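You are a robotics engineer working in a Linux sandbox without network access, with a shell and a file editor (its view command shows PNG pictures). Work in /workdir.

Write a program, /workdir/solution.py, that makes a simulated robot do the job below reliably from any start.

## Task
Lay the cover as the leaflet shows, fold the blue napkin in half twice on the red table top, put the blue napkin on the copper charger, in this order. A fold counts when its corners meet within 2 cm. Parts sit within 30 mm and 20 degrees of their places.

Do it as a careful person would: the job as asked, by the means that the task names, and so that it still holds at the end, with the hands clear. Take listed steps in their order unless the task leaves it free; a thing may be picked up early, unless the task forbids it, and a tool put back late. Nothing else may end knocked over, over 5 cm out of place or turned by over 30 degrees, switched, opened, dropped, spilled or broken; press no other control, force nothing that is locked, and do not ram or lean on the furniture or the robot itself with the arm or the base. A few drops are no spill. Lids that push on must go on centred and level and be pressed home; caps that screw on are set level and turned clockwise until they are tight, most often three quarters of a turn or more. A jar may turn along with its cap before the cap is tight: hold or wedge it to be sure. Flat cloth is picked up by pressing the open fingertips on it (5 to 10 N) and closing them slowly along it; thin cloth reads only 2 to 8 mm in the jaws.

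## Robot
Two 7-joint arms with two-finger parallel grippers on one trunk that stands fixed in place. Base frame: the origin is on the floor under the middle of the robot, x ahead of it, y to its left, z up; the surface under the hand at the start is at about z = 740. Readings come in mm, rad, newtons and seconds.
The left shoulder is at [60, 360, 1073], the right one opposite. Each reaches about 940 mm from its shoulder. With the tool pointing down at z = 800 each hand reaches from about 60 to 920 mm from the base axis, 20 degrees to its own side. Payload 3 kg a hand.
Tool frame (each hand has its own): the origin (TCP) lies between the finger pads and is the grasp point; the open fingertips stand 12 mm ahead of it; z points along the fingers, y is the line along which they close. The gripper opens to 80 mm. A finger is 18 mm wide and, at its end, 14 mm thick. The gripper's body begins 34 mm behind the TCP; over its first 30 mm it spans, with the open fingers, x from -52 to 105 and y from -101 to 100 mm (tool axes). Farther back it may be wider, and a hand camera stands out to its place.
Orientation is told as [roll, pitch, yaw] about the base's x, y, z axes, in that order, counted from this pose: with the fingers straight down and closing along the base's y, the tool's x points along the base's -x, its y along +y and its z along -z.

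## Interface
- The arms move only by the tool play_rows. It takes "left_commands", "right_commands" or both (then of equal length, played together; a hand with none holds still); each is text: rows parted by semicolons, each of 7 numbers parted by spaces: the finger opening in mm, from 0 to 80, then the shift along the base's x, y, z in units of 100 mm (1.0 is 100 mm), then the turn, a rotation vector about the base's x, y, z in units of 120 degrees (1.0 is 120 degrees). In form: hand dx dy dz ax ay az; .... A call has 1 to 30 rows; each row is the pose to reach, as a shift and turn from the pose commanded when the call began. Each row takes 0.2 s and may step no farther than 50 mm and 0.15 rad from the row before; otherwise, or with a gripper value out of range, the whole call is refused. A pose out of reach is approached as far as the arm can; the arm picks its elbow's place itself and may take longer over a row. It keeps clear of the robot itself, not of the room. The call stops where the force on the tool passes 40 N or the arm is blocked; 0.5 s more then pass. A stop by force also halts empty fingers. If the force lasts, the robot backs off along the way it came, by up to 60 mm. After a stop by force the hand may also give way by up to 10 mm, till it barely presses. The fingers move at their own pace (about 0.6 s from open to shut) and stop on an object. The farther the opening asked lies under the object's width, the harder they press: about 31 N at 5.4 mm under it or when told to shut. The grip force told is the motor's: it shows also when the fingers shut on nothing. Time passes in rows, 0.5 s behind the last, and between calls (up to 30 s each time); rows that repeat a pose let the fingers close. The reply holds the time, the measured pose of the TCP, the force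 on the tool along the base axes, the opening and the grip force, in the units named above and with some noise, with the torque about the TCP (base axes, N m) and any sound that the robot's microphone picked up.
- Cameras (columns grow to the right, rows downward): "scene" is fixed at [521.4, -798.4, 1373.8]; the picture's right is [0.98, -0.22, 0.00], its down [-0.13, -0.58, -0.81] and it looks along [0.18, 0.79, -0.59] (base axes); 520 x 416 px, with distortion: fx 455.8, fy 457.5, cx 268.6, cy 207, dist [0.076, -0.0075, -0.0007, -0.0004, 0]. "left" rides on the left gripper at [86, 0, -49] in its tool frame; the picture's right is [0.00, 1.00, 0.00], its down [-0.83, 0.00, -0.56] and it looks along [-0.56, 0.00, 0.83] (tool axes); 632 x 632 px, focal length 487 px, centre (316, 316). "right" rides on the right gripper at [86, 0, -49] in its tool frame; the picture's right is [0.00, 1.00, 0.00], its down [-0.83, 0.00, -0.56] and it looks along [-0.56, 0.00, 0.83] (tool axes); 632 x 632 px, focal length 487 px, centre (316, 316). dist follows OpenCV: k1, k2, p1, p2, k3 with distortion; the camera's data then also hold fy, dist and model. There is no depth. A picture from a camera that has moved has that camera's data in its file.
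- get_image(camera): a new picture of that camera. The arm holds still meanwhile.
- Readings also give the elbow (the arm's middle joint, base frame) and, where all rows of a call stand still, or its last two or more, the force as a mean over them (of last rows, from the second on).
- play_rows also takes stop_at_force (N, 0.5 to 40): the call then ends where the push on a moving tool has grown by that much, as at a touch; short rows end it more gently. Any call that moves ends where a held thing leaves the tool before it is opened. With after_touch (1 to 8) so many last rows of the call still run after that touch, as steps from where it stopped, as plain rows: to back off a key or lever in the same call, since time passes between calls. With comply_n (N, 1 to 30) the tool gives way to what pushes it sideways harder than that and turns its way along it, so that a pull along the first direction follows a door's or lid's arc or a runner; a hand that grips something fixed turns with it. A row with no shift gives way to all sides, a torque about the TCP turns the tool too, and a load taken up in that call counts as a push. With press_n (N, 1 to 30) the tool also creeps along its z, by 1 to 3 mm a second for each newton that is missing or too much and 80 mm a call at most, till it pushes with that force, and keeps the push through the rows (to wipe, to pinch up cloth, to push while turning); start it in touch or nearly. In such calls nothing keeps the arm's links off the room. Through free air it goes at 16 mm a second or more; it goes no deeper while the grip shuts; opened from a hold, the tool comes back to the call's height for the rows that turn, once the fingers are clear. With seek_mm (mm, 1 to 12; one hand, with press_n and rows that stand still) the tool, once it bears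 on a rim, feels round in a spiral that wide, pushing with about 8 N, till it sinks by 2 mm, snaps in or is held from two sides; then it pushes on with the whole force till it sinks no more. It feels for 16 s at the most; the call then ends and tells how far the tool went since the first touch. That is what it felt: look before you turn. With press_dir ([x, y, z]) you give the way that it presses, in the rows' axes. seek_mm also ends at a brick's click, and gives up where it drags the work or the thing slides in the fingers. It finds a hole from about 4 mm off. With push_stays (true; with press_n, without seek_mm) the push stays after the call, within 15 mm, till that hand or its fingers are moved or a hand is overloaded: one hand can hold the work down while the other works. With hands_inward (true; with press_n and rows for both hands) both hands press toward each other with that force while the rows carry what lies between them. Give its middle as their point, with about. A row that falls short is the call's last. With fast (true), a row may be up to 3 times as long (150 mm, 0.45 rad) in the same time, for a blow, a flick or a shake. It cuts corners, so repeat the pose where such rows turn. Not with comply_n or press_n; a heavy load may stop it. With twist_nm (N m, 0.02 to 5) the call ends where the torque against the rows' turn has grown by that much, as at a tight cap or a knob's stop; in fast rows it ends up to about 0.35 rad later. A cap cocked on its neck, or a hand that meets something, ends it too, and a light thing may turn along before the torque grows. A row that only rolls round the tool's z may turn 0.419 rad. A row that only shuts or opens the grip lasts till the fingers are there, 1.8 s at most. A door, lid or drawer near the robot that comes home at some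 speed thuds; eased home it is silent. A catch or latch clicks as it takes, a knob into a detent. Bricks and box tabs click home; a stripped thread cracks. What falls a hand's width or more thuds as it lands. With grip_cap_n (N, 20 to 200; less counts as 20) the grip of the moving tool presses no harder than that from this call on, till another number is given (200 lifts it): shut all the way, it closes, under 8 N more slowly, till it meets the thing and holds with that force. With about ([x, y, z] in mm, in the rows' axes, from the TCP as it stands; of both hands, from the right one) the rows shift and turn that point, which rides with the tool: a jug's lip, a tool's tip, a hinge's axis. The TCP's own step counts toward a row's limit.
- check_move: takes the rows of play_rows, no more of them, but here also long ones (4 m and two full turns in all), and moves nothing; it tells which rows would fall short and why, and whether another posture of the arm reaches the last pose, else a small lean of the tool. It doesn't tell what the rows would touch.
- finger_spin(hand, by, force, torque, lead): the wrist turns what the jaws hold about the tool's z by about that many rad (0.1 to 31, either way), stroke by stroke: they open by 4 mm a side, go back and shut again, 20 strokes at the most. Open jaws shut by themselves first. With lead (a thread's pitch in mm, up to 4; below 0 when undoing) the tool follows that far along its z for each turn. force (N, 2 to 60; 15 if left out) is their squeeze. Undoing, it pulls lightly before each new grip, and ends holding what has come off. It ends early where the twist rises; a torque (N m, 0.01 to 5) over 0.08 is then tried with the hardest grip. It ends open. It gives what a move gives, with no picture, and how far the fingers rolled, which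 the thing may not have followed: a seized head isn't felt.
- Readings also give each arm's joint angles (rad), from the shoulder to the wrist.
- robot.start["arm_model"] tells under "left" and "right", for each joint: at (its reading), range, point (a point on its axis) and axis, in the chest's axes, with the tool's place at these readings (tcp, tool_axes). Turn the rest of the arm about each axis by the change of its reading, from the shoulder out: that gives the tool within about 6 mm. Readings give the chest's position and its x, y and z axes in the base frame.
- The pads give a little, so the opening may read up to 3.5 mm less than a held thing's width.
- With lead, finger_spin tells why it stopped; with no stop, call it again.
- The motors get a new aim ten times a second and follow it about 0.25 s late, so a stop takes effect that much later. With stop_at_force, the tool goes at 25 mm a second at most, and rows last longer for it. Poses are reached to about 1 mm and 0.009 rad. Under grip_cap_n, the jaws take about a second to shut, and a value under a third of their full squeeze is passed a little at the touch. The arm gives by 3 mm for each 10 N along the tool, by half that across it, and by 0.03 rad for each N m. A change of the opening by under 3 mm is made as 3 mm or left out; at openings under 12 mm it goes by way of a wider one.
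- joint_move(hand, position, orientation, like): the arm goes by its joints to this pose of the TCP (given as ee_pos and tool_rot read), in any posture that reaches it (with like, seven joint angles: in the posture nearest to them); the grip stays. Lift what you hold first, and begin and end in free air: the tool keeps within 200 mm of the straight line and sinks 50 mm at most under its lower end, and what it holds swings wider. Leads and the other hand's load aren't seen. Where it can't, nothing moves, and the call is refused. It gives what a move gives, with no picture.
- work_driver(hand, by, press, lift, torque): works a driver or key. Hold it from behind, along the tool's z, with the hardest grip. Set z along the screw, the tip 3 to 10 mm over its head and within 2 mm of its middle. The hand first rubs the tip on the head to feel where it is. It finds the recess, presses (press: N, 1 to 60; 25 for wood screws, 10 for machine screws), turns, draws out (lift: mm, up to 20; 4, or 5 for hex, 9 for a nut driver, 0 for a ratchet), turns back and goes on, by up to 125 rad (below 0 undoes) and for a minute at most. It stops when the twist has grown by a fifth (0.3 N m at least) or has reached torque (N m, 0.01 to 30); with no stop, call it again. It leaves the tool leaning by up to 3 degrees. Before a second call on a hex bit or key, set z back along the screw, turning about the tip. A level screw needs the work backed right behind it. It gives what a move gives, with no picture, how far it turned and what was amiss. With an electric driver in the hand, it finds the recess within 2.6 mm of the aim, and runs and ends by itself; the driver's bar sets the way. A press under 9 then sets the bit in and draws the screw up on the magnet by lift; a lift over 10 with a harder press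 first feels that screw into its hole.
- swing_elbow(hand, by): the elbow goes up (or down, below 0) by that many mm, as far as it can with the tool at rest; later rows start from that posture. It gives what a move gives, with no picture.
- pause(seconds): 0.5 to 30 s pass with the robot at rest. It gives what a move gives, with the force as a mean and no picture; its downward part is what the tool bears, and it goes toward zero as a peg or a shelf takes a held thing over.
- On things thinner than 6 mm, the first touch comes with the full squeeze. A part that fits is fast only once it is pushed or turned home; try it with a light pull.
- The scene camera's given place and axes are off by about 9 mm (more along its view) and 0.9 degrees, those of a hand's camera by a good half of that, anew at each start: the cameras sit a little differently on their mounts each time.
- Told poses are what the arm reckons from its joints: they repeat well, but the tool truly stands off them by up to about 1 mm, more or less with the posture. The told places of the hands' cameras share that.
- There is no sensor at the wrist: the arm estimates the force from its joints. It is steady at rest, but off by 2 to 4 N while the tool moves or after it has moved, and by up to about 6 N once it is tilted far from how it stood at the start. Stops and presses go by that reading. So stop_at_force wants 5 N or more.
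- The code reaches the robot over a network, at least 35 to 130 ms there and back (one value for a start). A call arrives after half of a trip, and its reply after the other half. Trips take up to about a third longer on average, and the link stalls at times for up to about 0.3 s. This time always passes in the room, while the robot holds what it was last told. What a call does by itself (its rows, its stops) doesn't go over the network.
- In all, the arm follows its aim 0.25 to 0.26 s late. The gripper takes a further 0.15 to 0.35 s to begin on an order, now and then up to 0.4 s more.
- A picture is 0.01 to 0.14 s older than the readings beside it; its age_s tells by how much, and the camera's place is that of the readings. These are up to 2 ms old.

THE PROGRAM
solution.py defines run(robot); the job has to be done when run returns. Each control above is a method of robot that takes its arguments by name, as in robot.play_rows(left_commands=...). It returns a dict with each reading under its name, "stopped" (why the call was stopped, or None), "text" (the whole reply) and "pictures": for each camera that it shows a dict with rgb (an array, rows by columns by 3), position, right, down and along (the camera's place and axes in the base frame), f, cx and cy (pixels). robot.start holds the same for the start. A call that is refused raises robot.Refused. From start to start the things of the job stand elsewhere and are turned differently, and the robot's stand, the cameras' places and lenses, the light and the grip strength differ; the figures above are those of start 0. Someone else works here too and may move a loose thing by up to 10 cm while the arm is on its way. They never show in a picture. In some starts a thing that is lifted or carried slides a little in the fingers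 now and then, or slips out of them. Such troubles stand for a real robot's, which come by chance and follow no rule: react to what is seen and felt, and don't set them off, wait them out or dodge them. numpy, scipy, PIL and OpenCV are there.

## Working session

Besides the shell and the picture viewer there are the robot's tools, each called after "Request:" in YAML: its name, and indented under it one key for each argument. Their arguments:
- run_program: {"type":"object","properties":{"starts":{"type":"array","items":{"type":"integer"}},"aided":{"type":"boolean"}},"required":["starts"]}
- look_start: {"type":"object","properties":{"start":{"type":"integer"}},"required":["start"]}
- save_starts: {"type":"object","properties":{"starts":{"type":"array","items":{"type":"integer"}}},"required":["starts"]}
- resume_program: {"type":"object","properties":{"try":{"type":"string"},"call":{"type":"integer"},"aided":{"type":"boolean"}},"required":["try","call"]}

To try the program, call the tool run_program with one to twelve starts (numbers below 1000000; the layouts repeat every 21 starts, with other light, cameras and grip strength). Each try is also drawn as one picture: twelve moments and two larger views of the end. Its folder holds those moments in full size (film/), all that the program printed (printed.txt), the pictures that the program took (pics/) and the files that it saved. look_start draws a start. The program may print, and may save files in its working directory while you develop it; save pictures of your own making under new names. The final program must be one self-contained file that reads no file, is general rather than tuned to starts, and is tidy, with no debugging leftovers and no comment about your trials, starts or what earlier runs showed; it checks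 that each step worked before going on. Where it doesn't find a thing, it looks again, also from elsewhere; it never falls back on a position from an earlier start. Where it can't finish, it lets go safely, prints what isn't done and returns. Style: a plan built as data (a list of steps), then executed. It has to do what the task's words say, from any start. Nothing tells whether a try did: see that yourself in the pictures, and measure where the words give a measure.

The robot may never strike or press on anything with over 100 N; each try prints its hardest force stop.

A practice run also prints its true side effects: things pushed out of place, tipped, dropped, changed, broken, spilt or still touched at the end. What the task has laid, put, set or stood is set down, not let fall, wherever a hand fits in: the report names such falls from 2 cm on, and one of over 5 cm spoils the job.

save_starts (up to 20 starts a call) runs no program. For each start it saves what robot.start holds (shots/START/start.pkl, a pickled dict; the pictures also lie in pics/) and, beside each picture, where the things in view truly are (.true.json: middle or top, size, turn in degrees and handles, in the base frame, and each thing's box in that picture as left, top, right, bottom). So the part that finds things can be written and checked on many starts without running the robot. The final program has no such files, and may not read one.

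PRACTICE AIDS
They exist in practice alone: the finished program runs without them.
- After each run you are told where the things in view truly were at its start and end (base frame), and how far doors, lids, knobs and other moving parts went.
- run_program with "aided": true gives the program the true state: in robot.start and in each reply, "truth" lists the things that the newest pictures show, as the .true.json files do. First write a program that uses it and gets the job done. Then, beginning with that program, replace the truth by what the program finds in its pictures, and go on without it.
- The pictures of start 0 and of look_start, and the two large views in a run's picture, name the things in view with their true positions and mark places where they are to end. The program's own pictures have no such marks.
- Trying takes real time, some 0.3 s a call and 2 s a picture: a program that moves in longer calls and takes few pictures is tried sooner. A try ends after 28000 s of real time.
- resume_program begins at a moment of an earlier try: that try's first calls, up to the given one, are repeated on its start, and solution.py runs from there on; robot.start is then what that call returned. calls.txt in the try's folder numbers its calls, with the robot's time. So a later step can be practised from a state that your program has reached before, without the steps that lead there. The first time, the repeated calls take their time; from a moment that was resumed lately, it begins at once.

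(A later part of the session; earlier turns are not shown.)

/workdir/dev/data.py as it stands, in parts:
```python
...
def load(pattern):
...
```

```bash
cd /workdir && ls . dev tmp runs && cat dev/p1_motion.py dev/p2_view.py
```

```text
.:
dev
pics
runs
shots
solution.py
start0
tmp

dev:
aid.py
base.py
data.py
e1.py
e2.py
e3.py
e4.py
e5.py
mont.py
p1_motion.py
p2_view.py
p3_parts.py
p4_table.py

runs:
002_start1
003_start3
004_start16
005_start16
006_start16
008_start11
008_start14
008_start7
008_start8

tmp:
a.png
b.png
c.png
cal.py
col.py
plan.py
scenes0.png
scenes1.png
t.py
t2.py
v.py
import functools
import itertools
import math
from collections import namedtuple

import cv2
import numpy as np
from scipy import ndimage, optimize
from scipy.spatial.transform import Rotation

# ---------------------------------------------------------------- the robot

HANDS = ("left", "right")
OTHER = {"left": "right", "right": "left"}
SIDE = {"left": 1.0, "right": -1.0}
TABLE_Z = 740.0
TIP = 12.0                      # the fingertips stand this far ahead of the TCP
TOUCH_Z = TABLE_Z + TIP         # TCP height at which they meet the table
ARM_REACH = 712.0               # shoulder to wrist centre, a little short of stretched
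WRIST_BACK, WRIST_SIDE = 207.0, 88.0
FINGERS_DOWN = np.diag([-1.0, 1.0, -1.0])
CAMERA_AT = np.array([86.0, 0.0, -49.0])
CAMERA_LEAN = 34.2


class Trouble(Exception):
    """A step went wrong in a way that another attempt may mend."""


def heading(deg):
    return np.array([math.cos(math.radians(deg)), math.sin(math.radians(deg))])


def bearing(v):
    return math.degrees(math.atan2(v[1], v[0]))


def wrap(deg, period=360.0):
    return (deg + period / 2) % period - period / 2


def length(v):
    return float(np.linalg.norm(v))


def pose(xy, z, yaw=0.0, pitch=0.0, roll=0.0):
    """A tool pose: x, y, z in mm, then roll, pitch, yaw in degrees."""
    return np.array([xy[0], xy[1], z, roll, pitch, yaw], float)


def raised(p, dz):
    return p + [0, 0, dz, 0, 0, 0]


def at_height(p, z):
    return raised(p, z - p[2])


def turn_of(p):
    return Rotation.from_euler("xyz", p[3:], degrees=True)


def tool_axes(p):
    (sr, sp, sy), (cr, cp, cy) = np.sin(np.radians(p[3:])), np.cos(np.radians(p[3:]))
    turn = np.array([[cy * cp, cy * sp * sr - sy * cr, cy * sp * cr + sy * sr],
                     [sy * cp, sy * sp * sr + cy * cr, sy * sp * cr - cy * sr],
                     [-sp, cp * sr, cp * cr]])
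    return turn @ FINGERS_DOWN


def shoulder(hand):
    return np.array([60.0, 360.0 * SIDE[hand], 1073.0])


def wrist_twist(hand, p):
    """The tool's yaw against the arm's own direction, counted the way the wrist turns farther."""
    twist = -SIDE[hand] * (p[5] - bearing(p[:2] - shoulder(hand)[:2]))
    return 45.0 + wrap(twist - 45.0)


def unwound(hand, p):
    """The same pose, its yaw written so that blends stay inside the wrist's range."""
    q = p.copy()
    q[5] = bearing(p[:2] - shoulder(hand)[:2]) - SIDE[hand] * wrist_twist(hand, p)
    return q


def stretch(hand, p):
    """Distance from the shoulder to the wrist centre at this tool pose."""
    along = tool_axes(p)[:, 2]
    v = p[:3] - WRIST_BACK * along - shoulder(hand)
    axial = v @ along
    return math.hypot(axial, length(v - axial * along) - WRIST_SIDE)


def reachable(hand, p):
    return stretch(hand, p) <= ARM_REACH and -105.0 <= wrist_twist(hand, p) <= 198.0


def viewpoint(target, distance, yaw, pitch):
    """The tool pose from which its camera looks at a point from that far."""
    p = pose((0, 0), 0, yaw, pitch)
    axes = tool_axes(p)
    lean = math.radians(CAMERA_LEAN)
    sight = axes @ [-math.sin(lean), 0.0, math.cos(lean)]
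    p[:3] = np.asarray(target, float) - distance * sight - axes @ CAMERA_AT
    return p


class Arms:
    """Absolute tool paths on top of the robot's relative rows."""

    def __init__(self, robot):
        self.robot = robot
        self.reply = robot.start
        self.aim = {h: self.measured(h) for h in HANDS}
        self.opening = {h: min(80.0, self.width(h)) for h in HANDS}

    def measured(self, hand):
        angles = np.degrees(self.reply[hand + "_tool_rot"])
        return unwound(hand, np.concatenate([self.reply[hand + "_ee_pos"], angles]))

    def width(self, hand):
        return self.reply[hand + "_width"]

    def force(self, hand):
        return np.array(self.reply[hand + "_wrist_force"])

    def arrived(self, hand, p, within=2.0):
        here = self.measured(hand)
        turn = math.degrees((turn_of(here) * turn_of(p).inv()).magnitude())
        return length(here[:3] - p[:3]) <= within and turn <= within / 2

    def play(self, paths, openings=None, **options):
        """Plays one pose a row for each hand; returns why it stopped, if it did."""
        self.opening.update(openings or {})
        rows = max(len(path) for path in paths.values())
        for first in range(0, rows, 30):
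            commands = {}
            for hand, path in paths.items():
                part = (list(path) + [path[-1]] * rows)[first:min(first + 30, rows)]
                commands[hand + "_commands"] = "; ".join(self.row(hand, p) for p in part)
                self.aim[hand] = part[-1].copy()
            self.reply = self.robot.play_rows(**commands, **options)
            stopped = self.reply["stopped"]
            for hand in paths:
                if stopped or "press_n" in options or not self.arrived(hand, self.aim[hand]):
                    self.aim[hand] = self.measured(hand)
            if stopped:
                return stopped
        return None

    def row(self, hand, p):
        shift = (p[:3] - self.aim[hand][:3]) / 100.0
        turn = (turn_of(p) * turn_of(self.aim[hand]).inv()).as_rotvec() / math.radians(120.0)
        return " ".join("%.5f" % v for v in (self.opening[hand], *shift, *turn))

    def paths(self, *goals, step=45.0):
        """Rows through a series of {hand: pose}, the hands keeping pace with each other."""
        here = {hand: self.aim[hand] for goal in goals for hand in goal}
        paths = {hand: [] for hand in here}
        for goal in goals:
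            there = {h: unwound(h, goal[h]) if h in goal else here[h] for h in here}
            rows = max(math.ceil(max(length((there[h] - here[h])[:3]) / step,
                                     np.abs(there[h] - here[h])[3:].sum() / 8.0, 1.0)) for h in here)
            for hand in here:
                paths[hand] += list(np.linspace(here[hand], there[hand], rows + 1)[1:])
            here = there
        return paths

    def move(self, hand, *poses, opening=None, step=45.0, **options):
        openings = None if opening is None else {hand: opening}
        return self.play(self.paths(*({hand: p} for p in poses), step=step), openings, **options)

    def grip(self, hand, opening, rows=1, **options):
        return self.play({hand: [self.aim[hand]] * rows}, {hand: opening}, **options)

    def picture(self, camera):
        return self.robot.get_image(camera=camera)["pictures"][camera]


# ---------------------------------------------------------------- pictures

CHARGER_RADIUS, CHARGER_RIM_Z, CHARGER_WELL_Z = 150.0, 754.5, 745.0
NO_MOUNT_ERROR = np.zeros(6)


class View:
    """A hand camera's picture, with the correction found for that camera's mount."""

    def __init__(self, picture, mount=NO_MOUNT_ERROR):
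        self.told_at = np.array(picture["position"], float)
        told = np.array([picture["right"], picture["down"], picture["along"]], float).T
        self.told_axes = Rotation.from_matrix(told).as_matrix()
        self.f, self.centre = picture["f"], np.array([picture["cx"], picture["cy"]]) - 0.5
        self.rgb = cv2.GaussianBlur(picture["rgb"].astype(np.float32), (0, 0), 0.8)
        red, green, blue = np.moveaxis(self.rgb + 4.0, 2, 0)
        self.green = np.log(green / red)        # the table is far below 0, white is 0
        self.blue = np.log(blue / green)        # gold is below 0, blue things above
        self.light = self.rgb.mean(axis=2)
        self.shape = self.light.shape
        self.remount(mount)

    def remount(self, mount):
        self.at = self.told_at + self.told_axes @ mount[:3]
        self.axes = self.told_axes @ Rotation.from_rotvec(mount[3:], degrees=True).as_matrix()
        return self

    def project(self, points):
        local = (np.asarray(points, float) - self.at) @ self.axes
        return self.centre + self.f * local[..., :2] / np.maximum(local[..., 2:], 1.0)

    def rays(self, pixels):
        flat = (np.asarray(pixels, float) - self.centre) / self.f
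        return np.concatenate([flat, np.ones_like(flat[..., :1])], axis=-1) @ self.axes.T

    def ground(self, pixels, z):
        """Where these pixels' rays meet the level plane at that height."""
        rays = self.rays(pixels)
        return self.at[:2] + rays[..., :2] * (z - self.at[2]) / np.minimum(rays[..., 2:], -0.02)

    def clear(self, pixels, margin=4):
        """Whether pixels lie in the picture and off the two corners that the open fingers fill."""
        height, width = self.shape
        u, v = pixels[..., 0], pixels[..., 1]
        inside = (u >= margin) & (u < width - margin) & (v >= margin) & (v < height - margin)
        return inside & ((v < 0.70 * height) | (np.abs(u - width / 2) < 0.23 * width))

    def sample(self, image, pixels):
        return ndimage.map_coordinates(image, [pixels[..., 1], pixels[..., 0]], order=1, mode="nearest")

    def off_table(self):
        return (self.green > -0.26) | (self.blue < -0.14) | (self.blue > 0.12)

    def copper(self):
        return (self.blue < -0.17) & (self.green > -0.55) & (self.green < 0.0)


def with_z(xy, z):
    xy = np.asarray(xy, float)
    return np.concatenate([xy, np.full_like(xy[..., :1], z)], axis=-1)


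def circle(centre, radius, count=24):
    angles = np.linspace(0, 2 * math.pi, count, endpoint=False)
    return np.asarray(centre)[:2] + radius * np.stack([np.cos(angles), np.sin(angles)], axis=1)


def blobs(mask, least):
    """Outlines of a mask's connected parts of at least that many pixels, the largest first."""
    outlines, _ = cv2.findContours(mask.astype(np.uint8), cv2.RETR_EXTERNAL, cv2.CHAIN_APPROX_NONE)
    outlines = [o[:, 0] for o in outlines if cv2.contourArea(o) >= least]
    return sorted(outlines, key=cv2.contourArea, reverse=True)


def morph(mask, operation, size):
    kernel = cv2.getStructuringElement(cv2.MORPH_ELLIPSE, (size, size))
    return cv2.morphologyEx(mask.astype(np.uint8), operation, kernel) > 0


def find_charger(view):
    """The charger's middle and pixels on its rim, or None."""
    for outline in blobs(morph(view.copper(), cv2.MORPH_OPEN, 5), 8000)[:2]:
        points = view.ground(outline[view.clear(outline)], CHARGER_RIM_Z)
        if len(points) < 200:
            continue
        inside = view.ground(outline.mean(axis=0), CHARGER_RIM_Z)
        fit = optimize.least_squares(lambda c: np.linalg.norm(points - c, axis=1) - CHARGER_RADIUS,
                                     inside, loss="cauchy", f_scale=4.0)
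        rim = rim_pixels(view, fit.x)
        if len(rim) >= 50 and np.median(np.abs(fit.fun)) < 6.0:
            return fit.x, rim
    return None


def rim_pixels(view, centre):
    """Sub-pixel points where the copper gives way to the table, sought along radii."""
    radii = np.arange(CHARGER_RADIUS - 14, CHARGER_RADIUS + 18, 0.25)
    spokes = view.project(with_z(np.stack([circle(centre, r, 180) for r in radii], axis=1), CHARGER_RIM_Z))
    spokes = spokes[view.clear(spokes).all(axis=1)]
    found = []
    for spoke, green, covered in zip(spokes, view.sample(view.rgb[..., 1], spokes),
                                     view.sample(view.off_table().astype(float), spokes)):
        if covered[:8].min() < 0.5 or covered[-24:].max() > 0.5:
            continue
        last = np.flatnonzero(covered > 0.5)[-1]
        near = np.arange(max(last - 12, 1), last + 12)
        found.append(spoke[near[np.argmax(green[near - 1] - green[near + 1])]])
    return np.array(found).reshape(-1, 2)


def fit_mount(sightings, centre):
    """The mount error that makes several views of the rim agree; also the rim's middle and misfit."""
    prior = np.array([5.0, 5.0, 5.0, 0.5, 0.5, 0.5])

    def misfit(x):
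        errors = [np.linalg.norm(view.remount(x[:6]).ground(rim, CHARGER_RIM_Z) - x[6:], axis=1) - CHARGER_RADIUS
                  for view, rim in sightings]
        return np.concatenate(errors + [2.0 * x[:6] / prior])

    fit = optimize.least_squares(misfit, np.concatenate([NO_MOUNT_ERROR, centre]), loss="soft_l1", f_scale=1.0)
    return fit.x[:6], fit.x[6:], float(np.median(np.abs(fit.fun[:-6])))


class Chart:
    """A view redrawn from straight above on a level plane, a pixel to the mm: rows x, columns y."""

    def __init__(self, view, z, low=None, high=None):
        if low is None:
            height, width = view.shape
            seen = view.ground([[0, 0], [width, 0], [0, height], [width, height]], z)
            low = np.maximum(seen.min(axis=0), (330, -800))
            high = np.minimum(seen.max(axis=0), (1060, 800))
        self.view, self.z, self.origin = view, z, np.floor(low)
        size = np.maximum(np.ceil(high) - self.origin, 80).astype(int)
        self.points = self.origin + np.moveaxis(np.indices(size), 0, 2)
        self.pixels = view.project(with_z(self.points, z)).astype(np.float32)
        steep = np.linalg.norm(self.points - view.at[:2], axis=2) < 1.9 * (view.at[2] - z)
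        self.seen = view.clear(self.pixels) & steep

    def draw(self, image):
        return cv2.remap(image.astype(np.float32), self.pixels, None, cv2.INTER_LINEAR,
                         borderMode=cv2.BORDER_REPLICATE)

    def mask(self, mask):
        return (self.draw(mask) > 0.5) & self.seen

    def place(self, outline):
        """Base coordinates of an outline's (column, row) points."""
        return self.origin + np.asarray(outline, float)[..., ::-1]

    def value(self, image, xy):
        where = np.moveaxis(np.asarray(xy, float) - self.origin, -1, 0)
        return ndimage.map_coordinates(image.astype(np.float32), where, order=1, mode="constant")
```

```bash
cd /workdir && cat dev/p3_parts.py dev/p4_table.py tmp/plan.py
```

```text
# ---------------------------------------------------------------- the parts of the cover

Spot = namedtuple("Spot", "xy yaw")
Part = namedtuple("Part", "height width grip_z symmetry outline")
# A mark is a colour that a part shows (weight above 0) or lacks (below 0) at points of its own frame.
Mark = namedtuple("Mark", "colour points weight")
Pattern = namedtuple("Pattern", "z marks least")

HANDLE = [(-90, 3), (-83, 6.5), (-68, 7), (-40, 5.5), (0, 3.5), (14, 3.2)]
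FORK_PROFILE = np.array(HANDLE + [(23, 5), (35, 10.5), (48, 11), (90, 10)])
SPOON_PROFILE = np.array(HANDLE + [(31, 3.5), (36, 11), (46, 17), (60, 19.5), (74, 17), (84, 11), (89, 3)])
GLASS_TOP, GLASS_FOOT = (22.0, 808.0), (17.0, 740.0)       # radius, height


def both_sides(profile):
    return np.vstack([profile, profile[::-1] * [1, -1]])


def square(half):
    return half * np.array([[1.0, 1], [-1, 1], [-1, -1], [1, -1]])


PARTS = {
    "fork": Part(14, 7, 753.5, 360, both_sides(FORK_PROFILE)),
    "spoon": Part(15, 9, 753.5, 360, both_sides(SPOON_PROFILE)),
    "glass": Part(68, 42, 786.0, 0, circle((0, 0), 23, 16)),
    "favour box": Part(42, 45, 764.0, 90, square(23)),
    "tea light": Part(30, 48, 758.0, 0, circle((0, 0), 24, 16)),
}


def patterns():
    grid = np.moveaxis(np.mgrid[-30:31:2, -30:31:2], 0, 2).reshape(-1, 2).astype(float)
    radius, lid, arms = np.hypot(*grid.T), np.abs(grid).max(axis=1) <= 20, np.abs(grid).min(axis=1)
    return {
        "glass": Pattern(804.0, [Mark("cobalt", grid[radius <= 17], 1.0)], 0.7),
        "favour box": Pattern(780.0, [Mark("bluish", grid[lid & (arms <= 2) & (radius > 9)], 0.6),
                                      Mark("pale", grid[lid & (arms >= 6)], 0.4)], 0.78),
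        "tea light": Pattern(769.5, [Mark("white", grid[radius <= 20], 1.0),
                                     Mark("white", grid[(radius >= 24) & (radius <= 28)], -1.0)], 0.78),
    }


PATTERNS = patterns()


def colour(view, name):
    """How surely each pixel shows that colour, from 0 to 1."""
    def above(values, level, softness=0.04):
        return np.clip(0.5 + (values - level) / (2 * softness), 0, 1)

    green, blue = view.green, view.blue
    bright = above(view.light, 1.15 * np.median(view.light[~view.off_table()]), 8.0)
    return {
        "gold": lambda: above(green, -0.24) * above(-blue, 0.0, 0.02) * bright,
        "pale": lambda: above(green, -0.32) * above(-blue, -0.02) * bright,
        "white": lambda: above(green, -0.11) * above(blue, -0.125, 0.02) * above(-blue, -0.05) * bright,
        "bluish": lambda: above(green, -0.12) * above(blue, 0.05),
        "cobalt": lambda: above(green, -0.1) * above(blue, 0.28),
    }[name]()


def placed(points, spot):
    """Points of a part's own frame, where they lie on the table."""
    return spot.xy + np.asarray(points) @ np.array([heading(spot.yaw), heading(spot.yaw + 90)])


def match_pattern(view, name):
    """The spot where the view shows most of a part's pattern, and how much of it."""
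    pattern, symmetry = PATTERNS[name], PARTS[name].symmetry
    chart = Chart(view, pattern.z)
    layers = {m.colour: chart.draw(colour(view, m.colour)) * chart.seen for m in pattern.marks}
    coarse = {c: cv2.GaussianBlur(layer, (0, 0), 1.2)[::2, ::2] for c, layer in layers.items()}
    reach = int(max(np.linalg.norm(m.points, axis=1).max() for m in pattern.marks) / 2) + 2
    best = (-math.inf, None)
    for yaw in np.arange(0, max(symmetry, 1), 10):
        kernels = {c: np.zeros((2 * reach + 1,) * 2, np.float32) for c in layers}
        for mark in pattern.marks:
            cells = np.rint(placed(mark.points / 2, Spot(reach, yaw))).astype(int)
            np.add.at(kernels[mark.colour], tuple(cells.T), mark.weight / len(cells))
        score = sum(cv2.filter2D(coarse[c], -1, kernels[c], borderType=cv2.BORDER_CONSTANT) for c in layers)
        cell = np.unravel_index(score.argmax(), score.shape)
        if score[cell] > best[0]:
            best = (score[cell], np.array([*(chart.origin + 2 * np.array(cell)), yaw]))

    def share(x, images):
        return sum(m.weight * chart.value(images[m.colour], placed(m.points, Spot(x[:2], x[2]))).mean()
                   for m in pattern.marks)

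    smooth = {c: cv2.GaussianBlur(layer, (0, 0), 1.5) for c, layer in layers.items()}
    simplex = best[1] + np.vstack([np.zeros(3), 2.0 * np.eye(3)])
    x = optimize.minimize(lambda x: -share(x, smooth), best[1], method="Nelder-Mead",
                          options={"initial_simplex": simplex, "xatol": 0.1, "fatol": 1e-3}).x
    return Spot(x[:2], wrap(x[2], symmetry) if symmetry else 0.0), share(x, layers)


def fit_glass(view, near):
    """The middle of an upright glass whose outline fits the blue patch near that point, or None."""
    chart = Chart(view, GLASS_TOP[1], near - 110, near + 110)
    body = morph(chart.mask((view.green > -0.2) & (view.blue > 0.03)), cv2.MORPH_OPEN, 5)
    outlines = [o for o in blobs(body, 800) if cv2.pointPolygonTest(o, (110, 110), False) > 0]
    if not outlines:
        return None
    points = chart.place(outlines[0])
    radii, heights = np.linspace(GLASS_TOP, GLASS_FOOT, 15).T
    shrink = (view.at[2] - GLASS_TOP[1]) / (view.at[2] - heights)

    def outside(centre):
        middles = view.at[:2] + (centre - view.at[:2]) * shrink[:, None]
        return (np.linalg.norm(points[:, None] - middles, axis=2) - radii * shrink).min(axis=1)

    away = heading(bearing(near - view.at[:2]))
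    fits = [optimize.least_squares(outside, near + d * away, loss="cauchy", f_scale=1.5) for d in (0, 15, 30)]
    fit = min(fits, key=lambda f: f.cost)
    return Spot(fit.x, 0.0) if (np.abs(fit.fun) < 3).sum() > 80 else None


def find_cutlery(view, name):
    """The fork or the spoon: a slim golden patch, told apart by its widths from end to end."""
    chart = Chart(view, TABLE_Z + 7)
    gold = morph(chart.draw(colour(view, "gold")) > 0.5, cv2.MORPH_CLOSE, 5)
    bulky = morph(morph(gold, cv2.MORPH_OPEN, 45), cv2.MORPH_DILATE, 5)
    profile = FORK_PROFILE if name == "fork" else SPOON_PROFILE
    for outline in blobs(gold & ~bulky & chart.seen, 1200):
        points = chart.place(outline)
        if not (chart.value(chart.seen, np.vstack([points + d for d in square(3)])) > 0.5).all():
            continue
        axis = np.linalg.svd(points - points.mean(axis=0), full_matrices=False)[2][0]
        along, across = points @ axis, points @ [-axis[1], axis[0]]
        if not 168 < np.ptp(along) < 194:
            continue
        slices = np.minimum((along - along.min()) / np.ptp(along) * 18, 17).astype(int)
        widths = np.array([np.ptp(across[slices == k]) for k in range(18)])
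        middles = np.array([across[slices == k].min() for k in range(18)]) + widths / 2
        stations = np.linspace(-85, 85, 18)
        lean, offset = np.polyfit(stations, middles, 1)
        expected = 2 * np.interp(stations, *profile.T) + 1.5
        errors = [math.sqrt(np.mean((widths - expected[::way])[1:-1] ** 2)) for way in (1, -1)]
        if min(errors) > 4.0 or np.abs(middles - lean * stations - offset).max() > 9:
            continue
        xy = axis * (along.min() + along.max()) / 2 + np.array([-axis[1], axis[0]]) * offset
        return Spot(xy, wrap(bearing(axis) + math.degrees(lean) + 180 * int(np.argmin(errors))))
    return None


def find_part(view, name):
    """Where the view shows a part, whole and the right way up, or None."""
    if name not in PATTERNS:
        return find_cutlery(view, name)
    spot, share = match_pattern(view, name)
    if share < PATTERNS[name].least:
        return None
    if name == "glass":
        spot = fit_glass(view, spot.xy)
    if spot is None:
        return None
    outline = with_z(placed(PARTS[name].outline, spot), PATTERNS[name].z)
    return spot if view.clear(view.project(outline)).all() else None


def still_there(view, name, spot):
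    """Whether a close view, which may show only some of a part, shows it at that spot."""
    if name in PATTERNS:
        points, z = circle((0, 0), 13, 12), PATTERNS[name].z
    else:
        points, z = np.linspace((-80, 0), (80, 0), 33), TABLE_Z + 7
    sideways = np.linspace(-5, 5, 5)[:, None, None] * [0, 1]
    pixels = view.project(with_z(placed(points + sideways, spot), z))
    seen = view.clear(pixels).all(axis=0)
    covered = view.sample(view.off_table().astype(float), pixels).max(axis=0) > 0.5
    return seen.sum() < len(points) / 4 or covered[seen].mean() > 0.85


def cloth_mask(view):
    return (view.green > -0.06) & (view.green + view.blue > 0.08) & (view.blue > 0.0) & (view.blue < 0.33)


# ---------------------------------------------------------------- room on the table

MAP_LOW, MAP_HIGH, CELL = np.array([250.0, -900.0]), np.array([1300.0, 900.0]), 2.5
LEAFLET_HEIGHT, LEAFLET_LEAN = 275.0, 25.0
Grasp = namedtuple("Grasp", "cost pose opening")
Transfer = namedtuple("Transfer", "cost hand pick place goal")


def dense(outline):
    return np.vstack([np.linspace(a, b, 1 + int(length(b - a) / 8), endpoint=False)
                      for a, b in zip(outline, np.roll(outline, -1, axis=0))])


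@functools.lru_cache(maxsize=None)
def gripper_points(opening):
    """Points on the undersides of the fingers and of the hand, in the tool's frame."""
    def slab(xs, ys, z):
        return [(x, y, z) for x in xs for y in ys]

    fingers = []
    for z, thick in ((TIP, 14), (-4, 16), (-20, 23)):
        for side in (-1, 1):
            fingers += slab((-9, 0, 9), side * (opening / 2 + np.linspace(0, thick, 3)), z)
    body = slab(np.linspace(-32, 32, 5), np.linspace(-101, 101, 13), -34)
    body += slab((-52,), np.linspace(-40, 40, 5), -38)
    body += slab(np.linspace(45, 105, 5), (-20, 0, 20), -34) + slab((105,), (-20, 0, 20), -70)
    body += slab((-52, 35), np.linspace(-101, 101, 7), -100)
    for z in (-160, -260):
        body += [(x, y, z) for x, y in circle((0, 0), 60, 12)]
    return np.array(fingers, float), np.array(body, float)


def cells_of(xy):
    cells = np.rint((np.asarray(xy)[..., :2] - MAP_LOW) / CELL).astype(int)
    return np.clip(cells, 0, ((MAP_HIGH - MAP_LOW) / CELL).astype(int) - 1)


def grown(mask, margin):
    return morph(mask, cv2.MORPH_DILATE, 2 * round(margin / CELL) + 1)


class Table:
    """What the pictures have shown of the table: bare top, leaflet, napkin, charger and parts."""

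    def __init__(self):
        size = ((MAP_HIGH - MAP_LOW) / CELL).astype(int)
        self.points = MAP_LOW + CELL * np.moveaxis(np.indices(size), 0, 2)
        self.seen, self.bare, self.cloth = (np.zeros(size, bool) for _ in range(3))
        self.charger = None
        self.spots = {}
        self.ahead = 0.0
        self.edge = None

    def note(self, view):
        pixels = view.project(with_z(self.points, TABLE_Z)).astype(np.float32)
        near = np.linalg.norm(self.points - view.at[:2], axis=2) < 1.6 * (view.at[2] - TABLE_Z)
        seen = view.clear(pixels) & near

        def drawn(mask):
            return cv2.remap(mask.astype(np.uint8), pixels, None, cv2.INTER_NEAREST) > 0

        bare = morph(drawn(~view.off_table()) & seen, cv2.MORPH_OPEN, 3)
        self.cloth |= morph(drawn(cloth_mask(view)) & seen & ~self.bare, cv2.MORPH_OPEN, 9)
        self.cloth &= ~bare
        self.bare |= bare
        self.seen |= seen

    def find_edge(self):
        """The near edge of the top; the cover is laid square to it."""
        first = self.bare.argmax(axis=0)
        columns = np.arange(len(first))
        sure = self.bare.any(axis=0) & self.seen[first - 4, columns]
        points = self.points[first, columns][sure]
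        points = points[(points[:, 0] < self.charger[0]) & (np.abs(points[:, 1] - self.charger[1]) < 400)]
        if len(points) < 60:
            return False
        fit = optimize.least_squares(lambda e: points[:, 0] - e[0] - e[1] * (points[:, 1] - self.charger[1]),
                                     [np.median(points[:, 0]), 0.0], loss="cauchy", f_scale=2.0)
        self.ahead = -math.degrees(math.atan(fit.x[1]))
        self.edge = fit.x[0] - self.charger[0]
        return True

    def from_charger(self, ahead, left):
        return placed([ahead, left], Spot(self.charger, self.ahead))

    def on_top(self, xy, inset):
        """Whether points lie that far inside the part of the top that was seen."""
        top = np.zeros(self.bare.shape, np.uint8)
        cv2.fillConvexPoly(top, cv2.convexHull(cv2.findNonZero(morph(self.bare, cv2.MORPH_OPEN, 9).view(np.uint8))), 1)
        return CELL * ndimage.distance_transform_edt(top)[tuple(np.moveaxis(cells_of(xy), -1, 0))] >= inset

    def footprint(self, outline):
        mask = np.zeros(self.bare.shape, np.uint8)
        cv2.fillPoly(mask, [cells_of(outline)[:, ::-1].astype(np.int32)], 1)
        return mask > 0

    def fixtures(self, margin, cloth_height):
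        """Heights above the top of the leaflet, the charger and the napkin."""
        behind = self.points[..., 0] > self.charger[0] + CHARGER_RADIUS + 40
        unknown = ~self.bare & behind
        for name, spot in self.spots.items():
            unknown &= ~grown(self.footprint(placed(PARTS[name].outline, spot)), 5)
        leaflet = grown(morph(unknown, cv2.MORPH_OPEN, 25), margin + 2)
        depth = CELL * np.cumsum(leaflet, axis=0)
        heights = np.minimum(depth / math.tan(math.radians(LEAFLET_LEAN)), LEAFLET_HEIGHT)
        radius = np.linalg.norm(self.points - self.charger, axis=2)
        charger = np.interp(radius, [100 - margin, 112 - margin, 135 - margin, CHARGER_RADIUS + margin],
                            [5, 10, 15, 15], right=0)
        return np.maximum.reduce([heights, charger, cloth_height * grown(self.cloth, margin)])

    def with_parts(self, heights, spots, margin):
        for name, spot in spots.items():
            heights = np.maximum(heights, PARTS[name].height * grown(
                self.footprint(placed(PARTS[name].outline, spot)), margin))
        return heights

    def heights(self, margin, without=(), cloth_height=60.0):
        others = {n: s for n, s in self.spots.items() if n not in without}
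        return self.with_parts(self.fixtures(margin, cloth_height), others, margin)


def headroom(heights, points):
    """How far the lowest of these points stays above what stands under it."""
    return float((points[:, 2] - TABLE_Z - heights[tuple(cells_of(points).T)]).min())


def carried(points, p):
    return p[:3] + points @ tool_axes(p).T


def hand_fits(heights, p, opening):
    fingers, body = gripper_points(opening)
    return headroom(heights, carried(fingers, p)) > -1.0 and headroom(heights, carried(body, p)) > 2.5


def hand_points(opening):
    return np.vstack(gripper_points(opening))


def path_headroom(heights, points, poses):
    """The least headroom of points of the tool along a path through these poses."""
    steps = [np.linspace(a, b, 2 + int(max(length((b - a)[:3]) / 12, np.abs(b - a)[3:].max() / 5)))
             for a, b in zip(poses, poses[1:])]
    return min(headroom(heights, carried(points, p)) for p in np.vstack(steps))


class Planner:
    """Chooses how a part gets from where it is to its place."""

    MARGINS = ((12.0, 0.0), (7.0, 12.0), (3.0, 40.0))       # mm kept from other things, and its cost
    PITCHES = (0, -10, 10, -15, -20, 20, -30, 30, 38, 45)

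    def __init__(self, table):
        self.table = table
        self.fixtures = [table.fixtures(margin, cloth_height=35.0) for margin, _ in self.MARGINS]

    def maps(self, spots, name):
        others = {n: s for n, s in spots.items() if n != name}
        return [self.table.with_parts(fixed, others, margin) for fixed, (margin, _) in zip(self.fixtures, self.MARGINS)]

    def holds(self, name, picking):
        """Ways to hold a part: (how it sits in the fingers, turn of the hand on it, roll, cost)."""
        symmetry = PARTS[name].symmetry
        for pitch in self.PITCHES:
            if symmetry == 0:
                yield from (((pitch, 0, 0), turn, 0, abs(pitch)) for turn in range(0, 360, 15))
                continue
            skews = (0, -15, 15, -28, 28) if picking else (0,)
            rolls = (0, -7, 7, -13, 13, -18, 18) if picking else (0,)
            for along in (0, -18, 12) if symmetry == 360 else (0,):
                for turn in range(0, 360, 180 if symmetry == 360 else 90):
                    seat = (pitch, along, turn % symmetry)
                    cost = abs(pitch) + abs(along)
                    yield from ((seat, turn + skew, roll, cost + 2.5 * abs(roll) + 2 * abs(skew))
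                                for skew in skews for roll in rolls)

    def grasps(self, name, spot, hand, maps, picking):
        """The cheapest feasible grasp for each way the part can sit in the fingers."""
        part, best = PARTS[name], {}
        if length(spot.xy - shoulder(hand)[:2]) > 910:
            return best
        rooms = [i for i, heights in enumerate(maps)
                 if picking or headroom(heights, with_z(placed(dense(part.outline), spot), TABLE_Z)) >= 0]
        for seat, turn, roll, cost in sorted(self.holds(name, picking), key=lambda hold: hold[3]) if rooms else ():
            if seat in best and best[seat].cost < cost:
                continue
            p = unwound(hand, pose(placed([seat[1], 0], spot), part.grip_z, spot.yaw + turn, seat[0], roll))
            if not reachable(hand, raised(p, 3.0)):
                continue
            cost += 0.6 * max(0.0, stretch(hand, p) - 685) + 0.06 * abs(wrist_twist(hand, p) - 20)
            skew = abs(wrap(turn, 90)) if part.symmetry else 0
            span = part.width + (45 if part.symmetry == 90 else 18) * math.sin(math.radians(skew))
            for room in rooms:
                for slack, dear in ((26, 0), (14, 8)) if picking and not roll else ((14, 0),):
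                    opening = min(80.0, span + slack)
                    q = raised(p, max(0.0, TABLE_Z + 1.2 - carried(gripper_points(opening)[0], p)[:, 2].min()))
                    total = cost + dear + self.MARGINS[room][1]
                    if (seat not in best or total < best[seat].cost) and hand_fits(maps[room], q, opening):
                        best[seat] = Grasp(total, q, opening)
        return best

    def direct(self, name, start, goal, maps, picks=None):
        """The cheapest single pick and place, or None."""
        options = []
        for hand in HANDS:
            places = self.grasps(name, goal, hand, maps, False)
            if places:
                taken = picks[hand] if picks else self.grasps(name, start, hand, maps, True)
                options += [Transfer(taken[s].cost + places[s].cost, hand, taken[s], places[s], goal)
                            for s in places if s in taken]
        return min(options, key=lambda t: t.cost, default=None)

    def free_spots(self, name, maps, start, goal):
        """Roomy spots on the top, those least out of the way first."""
        grid = self.table.points[::10, ::10].reshape(-1, 2)
        grid = grid[self.table.on_top(grid, 45)]
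        yaws = {0: (0,), 90: (start.yaw, goal.yaw), 360: (goal.yaw, goal.yaw - 45, goal.yaw - 90)}
        spots = [Spot(xy, yaw) for xy in grid for yaw in yaws[PARTS[name].symmetry]]
        outline = dense(PARTS[name].outline)
        spots = [s for s in spots if headroom(maps[0], with_z(placed(outline, s), TABLE_Z)) >= 0]
        inside = self.table.on_top(np.array([placed(outline, s) for s in spots]), 25).all(axis=1)
        return sorted((s for s, ok in zip(spots, inside) if ok),
                      key=lambda s: length(s.xy - start.xy) + length(s.xy - goal.xy) + 0.5 * abs(s.xy[0] - 620))

    def route(self, name, goal, spots):
        """One transfer, or two by way of a spot that both grasps can serve; None if there is no way."""
        start, maps = spots[name], self.maps(spots, name)
        picks = {hand: self.grasps(name, start, hand, maps, True) for hand in HANDS}
        if not any(picks.values()) or not any(self.grasps(name, goal, hand, maps, False) for hand in HANDS):
            return None
        options = [[self.direct(name, start, goal, maps, picks)]]
        if options[0][0] is None or options[0][0].cost > 110:
            givers = [h for h in HANDS if picks[h]]
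            takers = [h for h in HANDS if self.grasps(name, goal, h, maps, False)]
            between = [s for s in self.free_spots(name, maps, start, goal)
                       if length(s.xy - start.xy) > 40 and length(s.xy - goal.xy) > 40
                       and all(min(length(s.xy - shoulder(h)[:2]) for h in hands) < 770 for hands in (givers, takers))]
            for spot in between[:40]:
                first = self.direct(name, start, spot, maps, picks)
                options.append([first, first and self.direct(name, spot, goal, maps)])
                if sum(all(legs) for legs in options[1:]) >= 4:
                    break
        return min((legs for legs in options if all(legs)),
                   key=lambda legs: sum(t.cost + 40 for t in legs), default=None)

    def next_move(self, name, goals, loose):
        """(part, transfer) that brings this part nearer its place; loose parts in the way go aside first."""
        spots = self.table.spots
        legs = self.route(name, goals[name], spots)
        if legs:
            return name, legs[0]
        loose = [n for n in loose if n in spots and n != name]
        for away in [(n,) for n in loose] + list(itertools.combinations(loose, 2)):
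            rest = {n: s for n, s in spots.items() if n not in away}
            if self.route(name, goals[name], rest):
                for blocker in away:
                    transfer = self.set_aside(blocker, name, goals, rest)
                    if transfer:
                        return blocker, transfer
        raise Trouble("no way to bring the %s to its place" % name)

    def set_aside(self, blocker, name, goals, rest):
        spots = self.table.spots
        start, maps = spots[blocker], self.maps(spots, blocker)
        picks = {hand: self.grasps(blocker, start, hand, maps, True) for hand in HANDS}
        gap = 135 if PARTS[blocker].height > 45 else 65
        wanted = np.vstack([placed(dense(PARTS[n].outline), s) for n, s in goals.items() if n != blocker]
                           + [placed(dense(PARTS[n].outline), s) for n, s in spots.items() if n != blocker])
        for spot in self.free_spots(blocker, maps, start, goals[blocker]) if any(picks.values()) else ():
            if np.linalg.norm(wanted - spot.xy, axis=1).min() < gap or length(spot.xy - goals[blocker].xy) < 60:
                continue
            transfer = self.direct(blocker, start, spot, maps, picks)
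            if transfer and transfer.place.cost < 30 and self.route(name, goals[name], {**rest, blocker: spot}):
                return transfer
        return None

import time
exec(''.join(open('dev/'+f+'.py').read() for f in ['p1_motion','p2_view','p3_parts','p4_table','data']))
NAMES={'fork':'dessert fork','spoon':'dessert spoon','glass':'blue shot glass','favour box':'pink favour box','tea light':'gold tea light'}
COVER={'fork':(-20,184),'spoon':(-20,-189),'glass':(149,-140),'favour box':(159,129),'tea light':(194,0)}
S=shots()
for i in map(int,sys.argv[1:] or range(20)):
    T=S[2*i][3]; t=Table(); t.charger=np.array(T['copper charger']['centre'][:2]); dy=t.charger[1]+170
    X,Y=t.points[...,0],t.points[...,1]
    t.bare=(X>460)&(X<1160)&(np.abs(Y-dy)<640)
    L=T.get('leaflet',dict(centre=[1000,dy-20],yaw=-82 if i%2 else -98))
    t.bare&=~t.footprint(placed(square(1)*[210,97],Spot(np.array(L['centre'][:2]),L['yaw'])))
    t.cloth=t.footprint(np.array([[550,103],[638,104],[673,174],[688,280],[605,313],[510,275],[478,215],[510,135]])+[0,dy])
    t.spots={n:Spot(np.array(T[m]['centre'][:2]),T[m]['yaw'] if PARTS[n].symmetry else 0) for n,m in NAMES.items()}
    goals={n:Spot(t.from_charger(*c),0.0) for n,c in COVER.items()}
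    t0=time.time(); out=[]
    for k,n in enumerate(COVER):
        for _ in range(5):
            if length(t.spots[n].xy-goals[n].xy)<1: break
            try: m,tr=Planner(t).next_move(n,goals,list(COVER)[k:])
            except Trouble as e: out.append('!!'+str(e)); break
            t.spots[m]=tr.goal
            out.append('%s:%s c%d r%d p%d tw%d/%d%s'%(m[:2],tr.hand[0],tr.cost,tr.pick.pose[3],tr.pick.pose[4],wrist_twist(tr.hand,tr.pick.pose),wrist_twist(tr.hand,tr.place.pose),'' if tr.goal is goals[m] else '->%d,%d'%tuple(tr.goal.xy)))
    print(i,'%.0fs'%(time.time()-t0),' | '.join(out),flush=True)
```

```bash
cd /workdir && cat dev/data.py dev/e5.py dev/aid.py | head -220; python3 - <<'E'
import json,glob
for i in range(20):
    f=glob.glob(f'shots/{i}/pics/*scene*.true.json')
    T=json.load(open(f[0]))
    if i==0: print(json.dumps(T)[:2500])
E
```

```text
import pickle,glob,sys,json
def load(pattern):
    out=[]
    for f in sorted(glob.glob(pattern)):
        log=pickle.load(open(f,'rb'))
        T={t['name']:t for e in log for t in e['truth']}
        for h in HANDS:
            S=[];cs=[]
            for e in log:
                if e['hand']==h and e['tag']=='cal':
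                    v=View(e['pic']); r=find_charger(v)
                    if r: S.append((v,r[1])); cs.append(r[0])
            m,c,e=fit_mount(S,cs[0])
            for k,e in enumerate(log):
                if e['hand']==h: out.append((f.split('/')[1]+':%d'%k,e['tag'],View(e['pic'],m),T))
    return out
def shots():
    out=[]
    for i in range(20):
        d=pickle.load(open(f'shots/{i}/start.pkl','rb'))
        T={t['name']:t for c in ('scene','left','right') for t in json.load(open(f'shots/{i}/pics/000_{c}.true.json'))['things']}
        for h in HANDS: out.append((f'shot{i}{h}','start',View(d['pictures'][h]),T))
    return out
NAMES={'fork':'dessert fork','spoon':'dessert spoon','glass':'blue shot glass','box':'pink favour box','light':'gold tea light'}
np.set_printoptions(precision=1,suppress=True,linewidth=200)
import pickle
def run(robot):
    g = Arms(robot)
    T={t['name']:t for t in robot.start['truth']}
    c=np.array(T['copper charger']['centre'][:2]); C=[*c,755]
    log=[]
    def shot(h,tag):
        r=robot.get_image(camera=h); log.append(dict(tag=tag,hand=h,pic=r['pictures'][h],pose=g.measured(h),truth=r['truth']))
    rest={h:pose((430,430*SIDE[h]),1050) for h in HANDS}
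    dy=c[1]+170
    for h in HANDS:
        g.move(OTHER[h],rest[OTHER[h]])
        b=bearing(c-shoulder(h)[:2])
        for tag,p in [('cal',viewpoint(C,380,b+SIDE[h]*35,0)),('cal',viewpoint(C,470,b,15)),('cal',viewpoint(C,340,b-SIDE[h]*70,0)),('cal',viewpoint(C,380,b-SIDE[h]*30,-12))]:
            s=g.move(h,p); (s or length(g.measured(h)-g.aim[h])>2.5) and print(h,np.round(p).tolist(),round(stretch(h,p)),s,np.round(g.measured(h)-g.aim[h],1))
            shot(h,tag)
        for y in ([80,330] if h=='left' else [-150,-400]):
            p=viewpoint([740,y+dy,740],480,0,15)
            s=g.move(h,p); (s or length(g.measured(h)-g.aim[h])>2.5) and print(h,np.round(p).tolist(),round(stretch(h,p)),s,np.round(g.measured(h)-g.aim[h],1))
            shot(h,'survey')
    pickle.dump(log,open('log.pkl','wb'))

def truth(g, name, cam='scene', fresh=True):
    if fresh:
        g.look(cam)
    for t in g.last['truth']:
        if t['name'] == name:
            return t

def st(g, h, tag=''):
    r = g.last
    print(tag, h, 't', r['clock'], r[h+'_ee_pos'], np.round(np.degrees(r[h+'_tool_rot']),1), 'F', r[h+'_wrist_force'], 'w', r[h+'_width'], r[h+'_grip_force'], r['stopped'], flush=True)

def hold(g, h, n=1, grip=None, **kw):
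    return g.play({h: [(g.pos[h], g.rot[h], g.grip[h] if grip is None else grip)] * n}, **kw)

def nap(g, tag='', cam='scene'):
    t = truth(g, 'blue napkin', cam)
    if t is None:
        print(tag, 'napkin not in view'); return None
    c = np.array(t['own_corners'])
    print(tag, 'own', c.astype(int).tolist(), 'open', t['lies_open'], 'top', t['top_z'], 'sides', [int(np.linalg.norm(c[i]-c[i-1])) for i in range(4)], {k:v for k,v in t.items() if k not in ('own_corners','lies_open','top_z','name','corners')}, flush=True)
    return c

def yawto(g, h, pos, yaw, grip=None, step=45.0):
    """Track with yaw interpolated inside the wrist's range."""
    y0 = g.rot[h].as_euler('xyz', degrees=True)[2]
    lo = -225 if h == 'left' else -135
    y0 = (y0 - lo) % 360 + lo
    y1 = (yaw - lo) % 360 + lo
    p0 = g.pos[h]; p1 = np.array(pos, float)
    n = max(1, math.ceil(np.linalg.norm(p1 - p0) / step), math.ceil(abs(y1 - y0) / 8))
    return [(p0 + (p1 - p0) * k / n, rot(y0 + (y1 - y0) * k / n), g.grip[h] if grip is None else grip) for k in range(1, n + 1)]

def pinch(g,h,p,yaw,w=40,n=2,force=7,pics=True,z0=830):
    g.play({h:yawto(g,h,[p[0],p[1],max(z0,g.pos[h][2])],yaw,w)})
    g.move(h,[p[0],p[1],756],step=25)
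    hold(g,h,4,press_n=force,grip_cap_n=200); st(g,h,'pressed')
    if pics: g.look(h)
    g.play({h:[(g.pos[h],g.rot[h],w*(1-k/n)) for k in range(1,n+1)]},press_n=force); st(g,h,'closed')
    if pics: g.look(h)

def both(g, pr, pl, yr=None, yl=None, step=30.0, **kw):
    tr={}
    for h,p,y in (('right',pr,yr),('left',pl,yl)):
        if y is None: y=g.rot[h].as_euler('xyz', degrees=True)[2]
        tr[h]=(p,y)
    n=max(len(yawto(g,h,p,y,step=step)) for h,(p,y) in tr.items())
    out={}
    for h,(p,y) in tr.items():
        d=np.linalg.norm(np.array(p)-g.pos[h])
        out[h]=yawto(g,h,p,y,step=max(d,1e-6)/(n-0.01))
    return g.play(out, **kw)
{"time_s": 0.0, "things": [{"name": "dessert fork", "centre": [831.0, 275.0, 746.0], "size": [180.0, 22.0, 13.0], "yaw": -92.0, "tilt": 0, "foot_top_z": [740.0, 753.0], "box": [283, 130, 303, 161]}, {"name": "dessert spoon", "centre": [764.0, 339.0, 747.0], "size": [180.0, 39.0, 14.0], "yaw": -94.0, "tilt": 0, "foot_top_z": [739.0, 754.0], "box": [257, 122, 273, 150]}, {"name": "blue shot glass", "centre": [736.0, 136.0, 774.0], "size": [45.0, 43.0, 68.0], "yaw": -62.0, "tilt": 0, "foot_top_z": [740.0, 808.0], "box": [260, 149, 279, 182]}, {"name": "pink favour box", "centre": [856.0, -436.0, 761.0], "size": [45.0, 45.0, 42.0], "yaw": -82.0, "tilt": 0, "foot_top_z": [740.0, 782.0], "box": [406, 338, 455, 388]}, {"name": "gold tea light", "centre": [813.0, 103.0, 755.0], "size": [48.0, 48.0, 30.0], "yaw": -95.0, "tilt": 0, "foot_top_z": [740.0, 770.0], "box": [294, 166, 313, 186]}, {"name": "blue napkin", "centre": [588.0, 220.0, 758.0], "corners": [[638.0, 104.0, 741.0], [681.0, 276.0, 744.0], [500.0, 275.0, 748.0], [491.0, 155.0, 744.0]], "top_z": 796.0, "own_corners": [[619.0, 304.0, 742.0], [673.0, 174.0, 741.0], [638.0, 104.0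, 741.0], [505.0, 228.0, 741.0]], "lies_open": 0.29, "box": [157, 141, 242, 192]}, {"name": "red table top", "top": [810.0, 0.0, 740.0], "size": [1280.0, 700.0], "yaw": -90.0}, {"name": "cover charger", "top": [650.0, -170.0, 745.0], "size": [210.0, 210.0], "yaw": -90.0}, {"name": "copper charger", "centre": [650.0, -170.0, 747.0], "size": [302.0, 302.0, 15.0], "yaw": -90.0, "tilt": 0, "foot_top_z": [740.0, 755.0], "box": [180, 215, 340, 329]}]}
```

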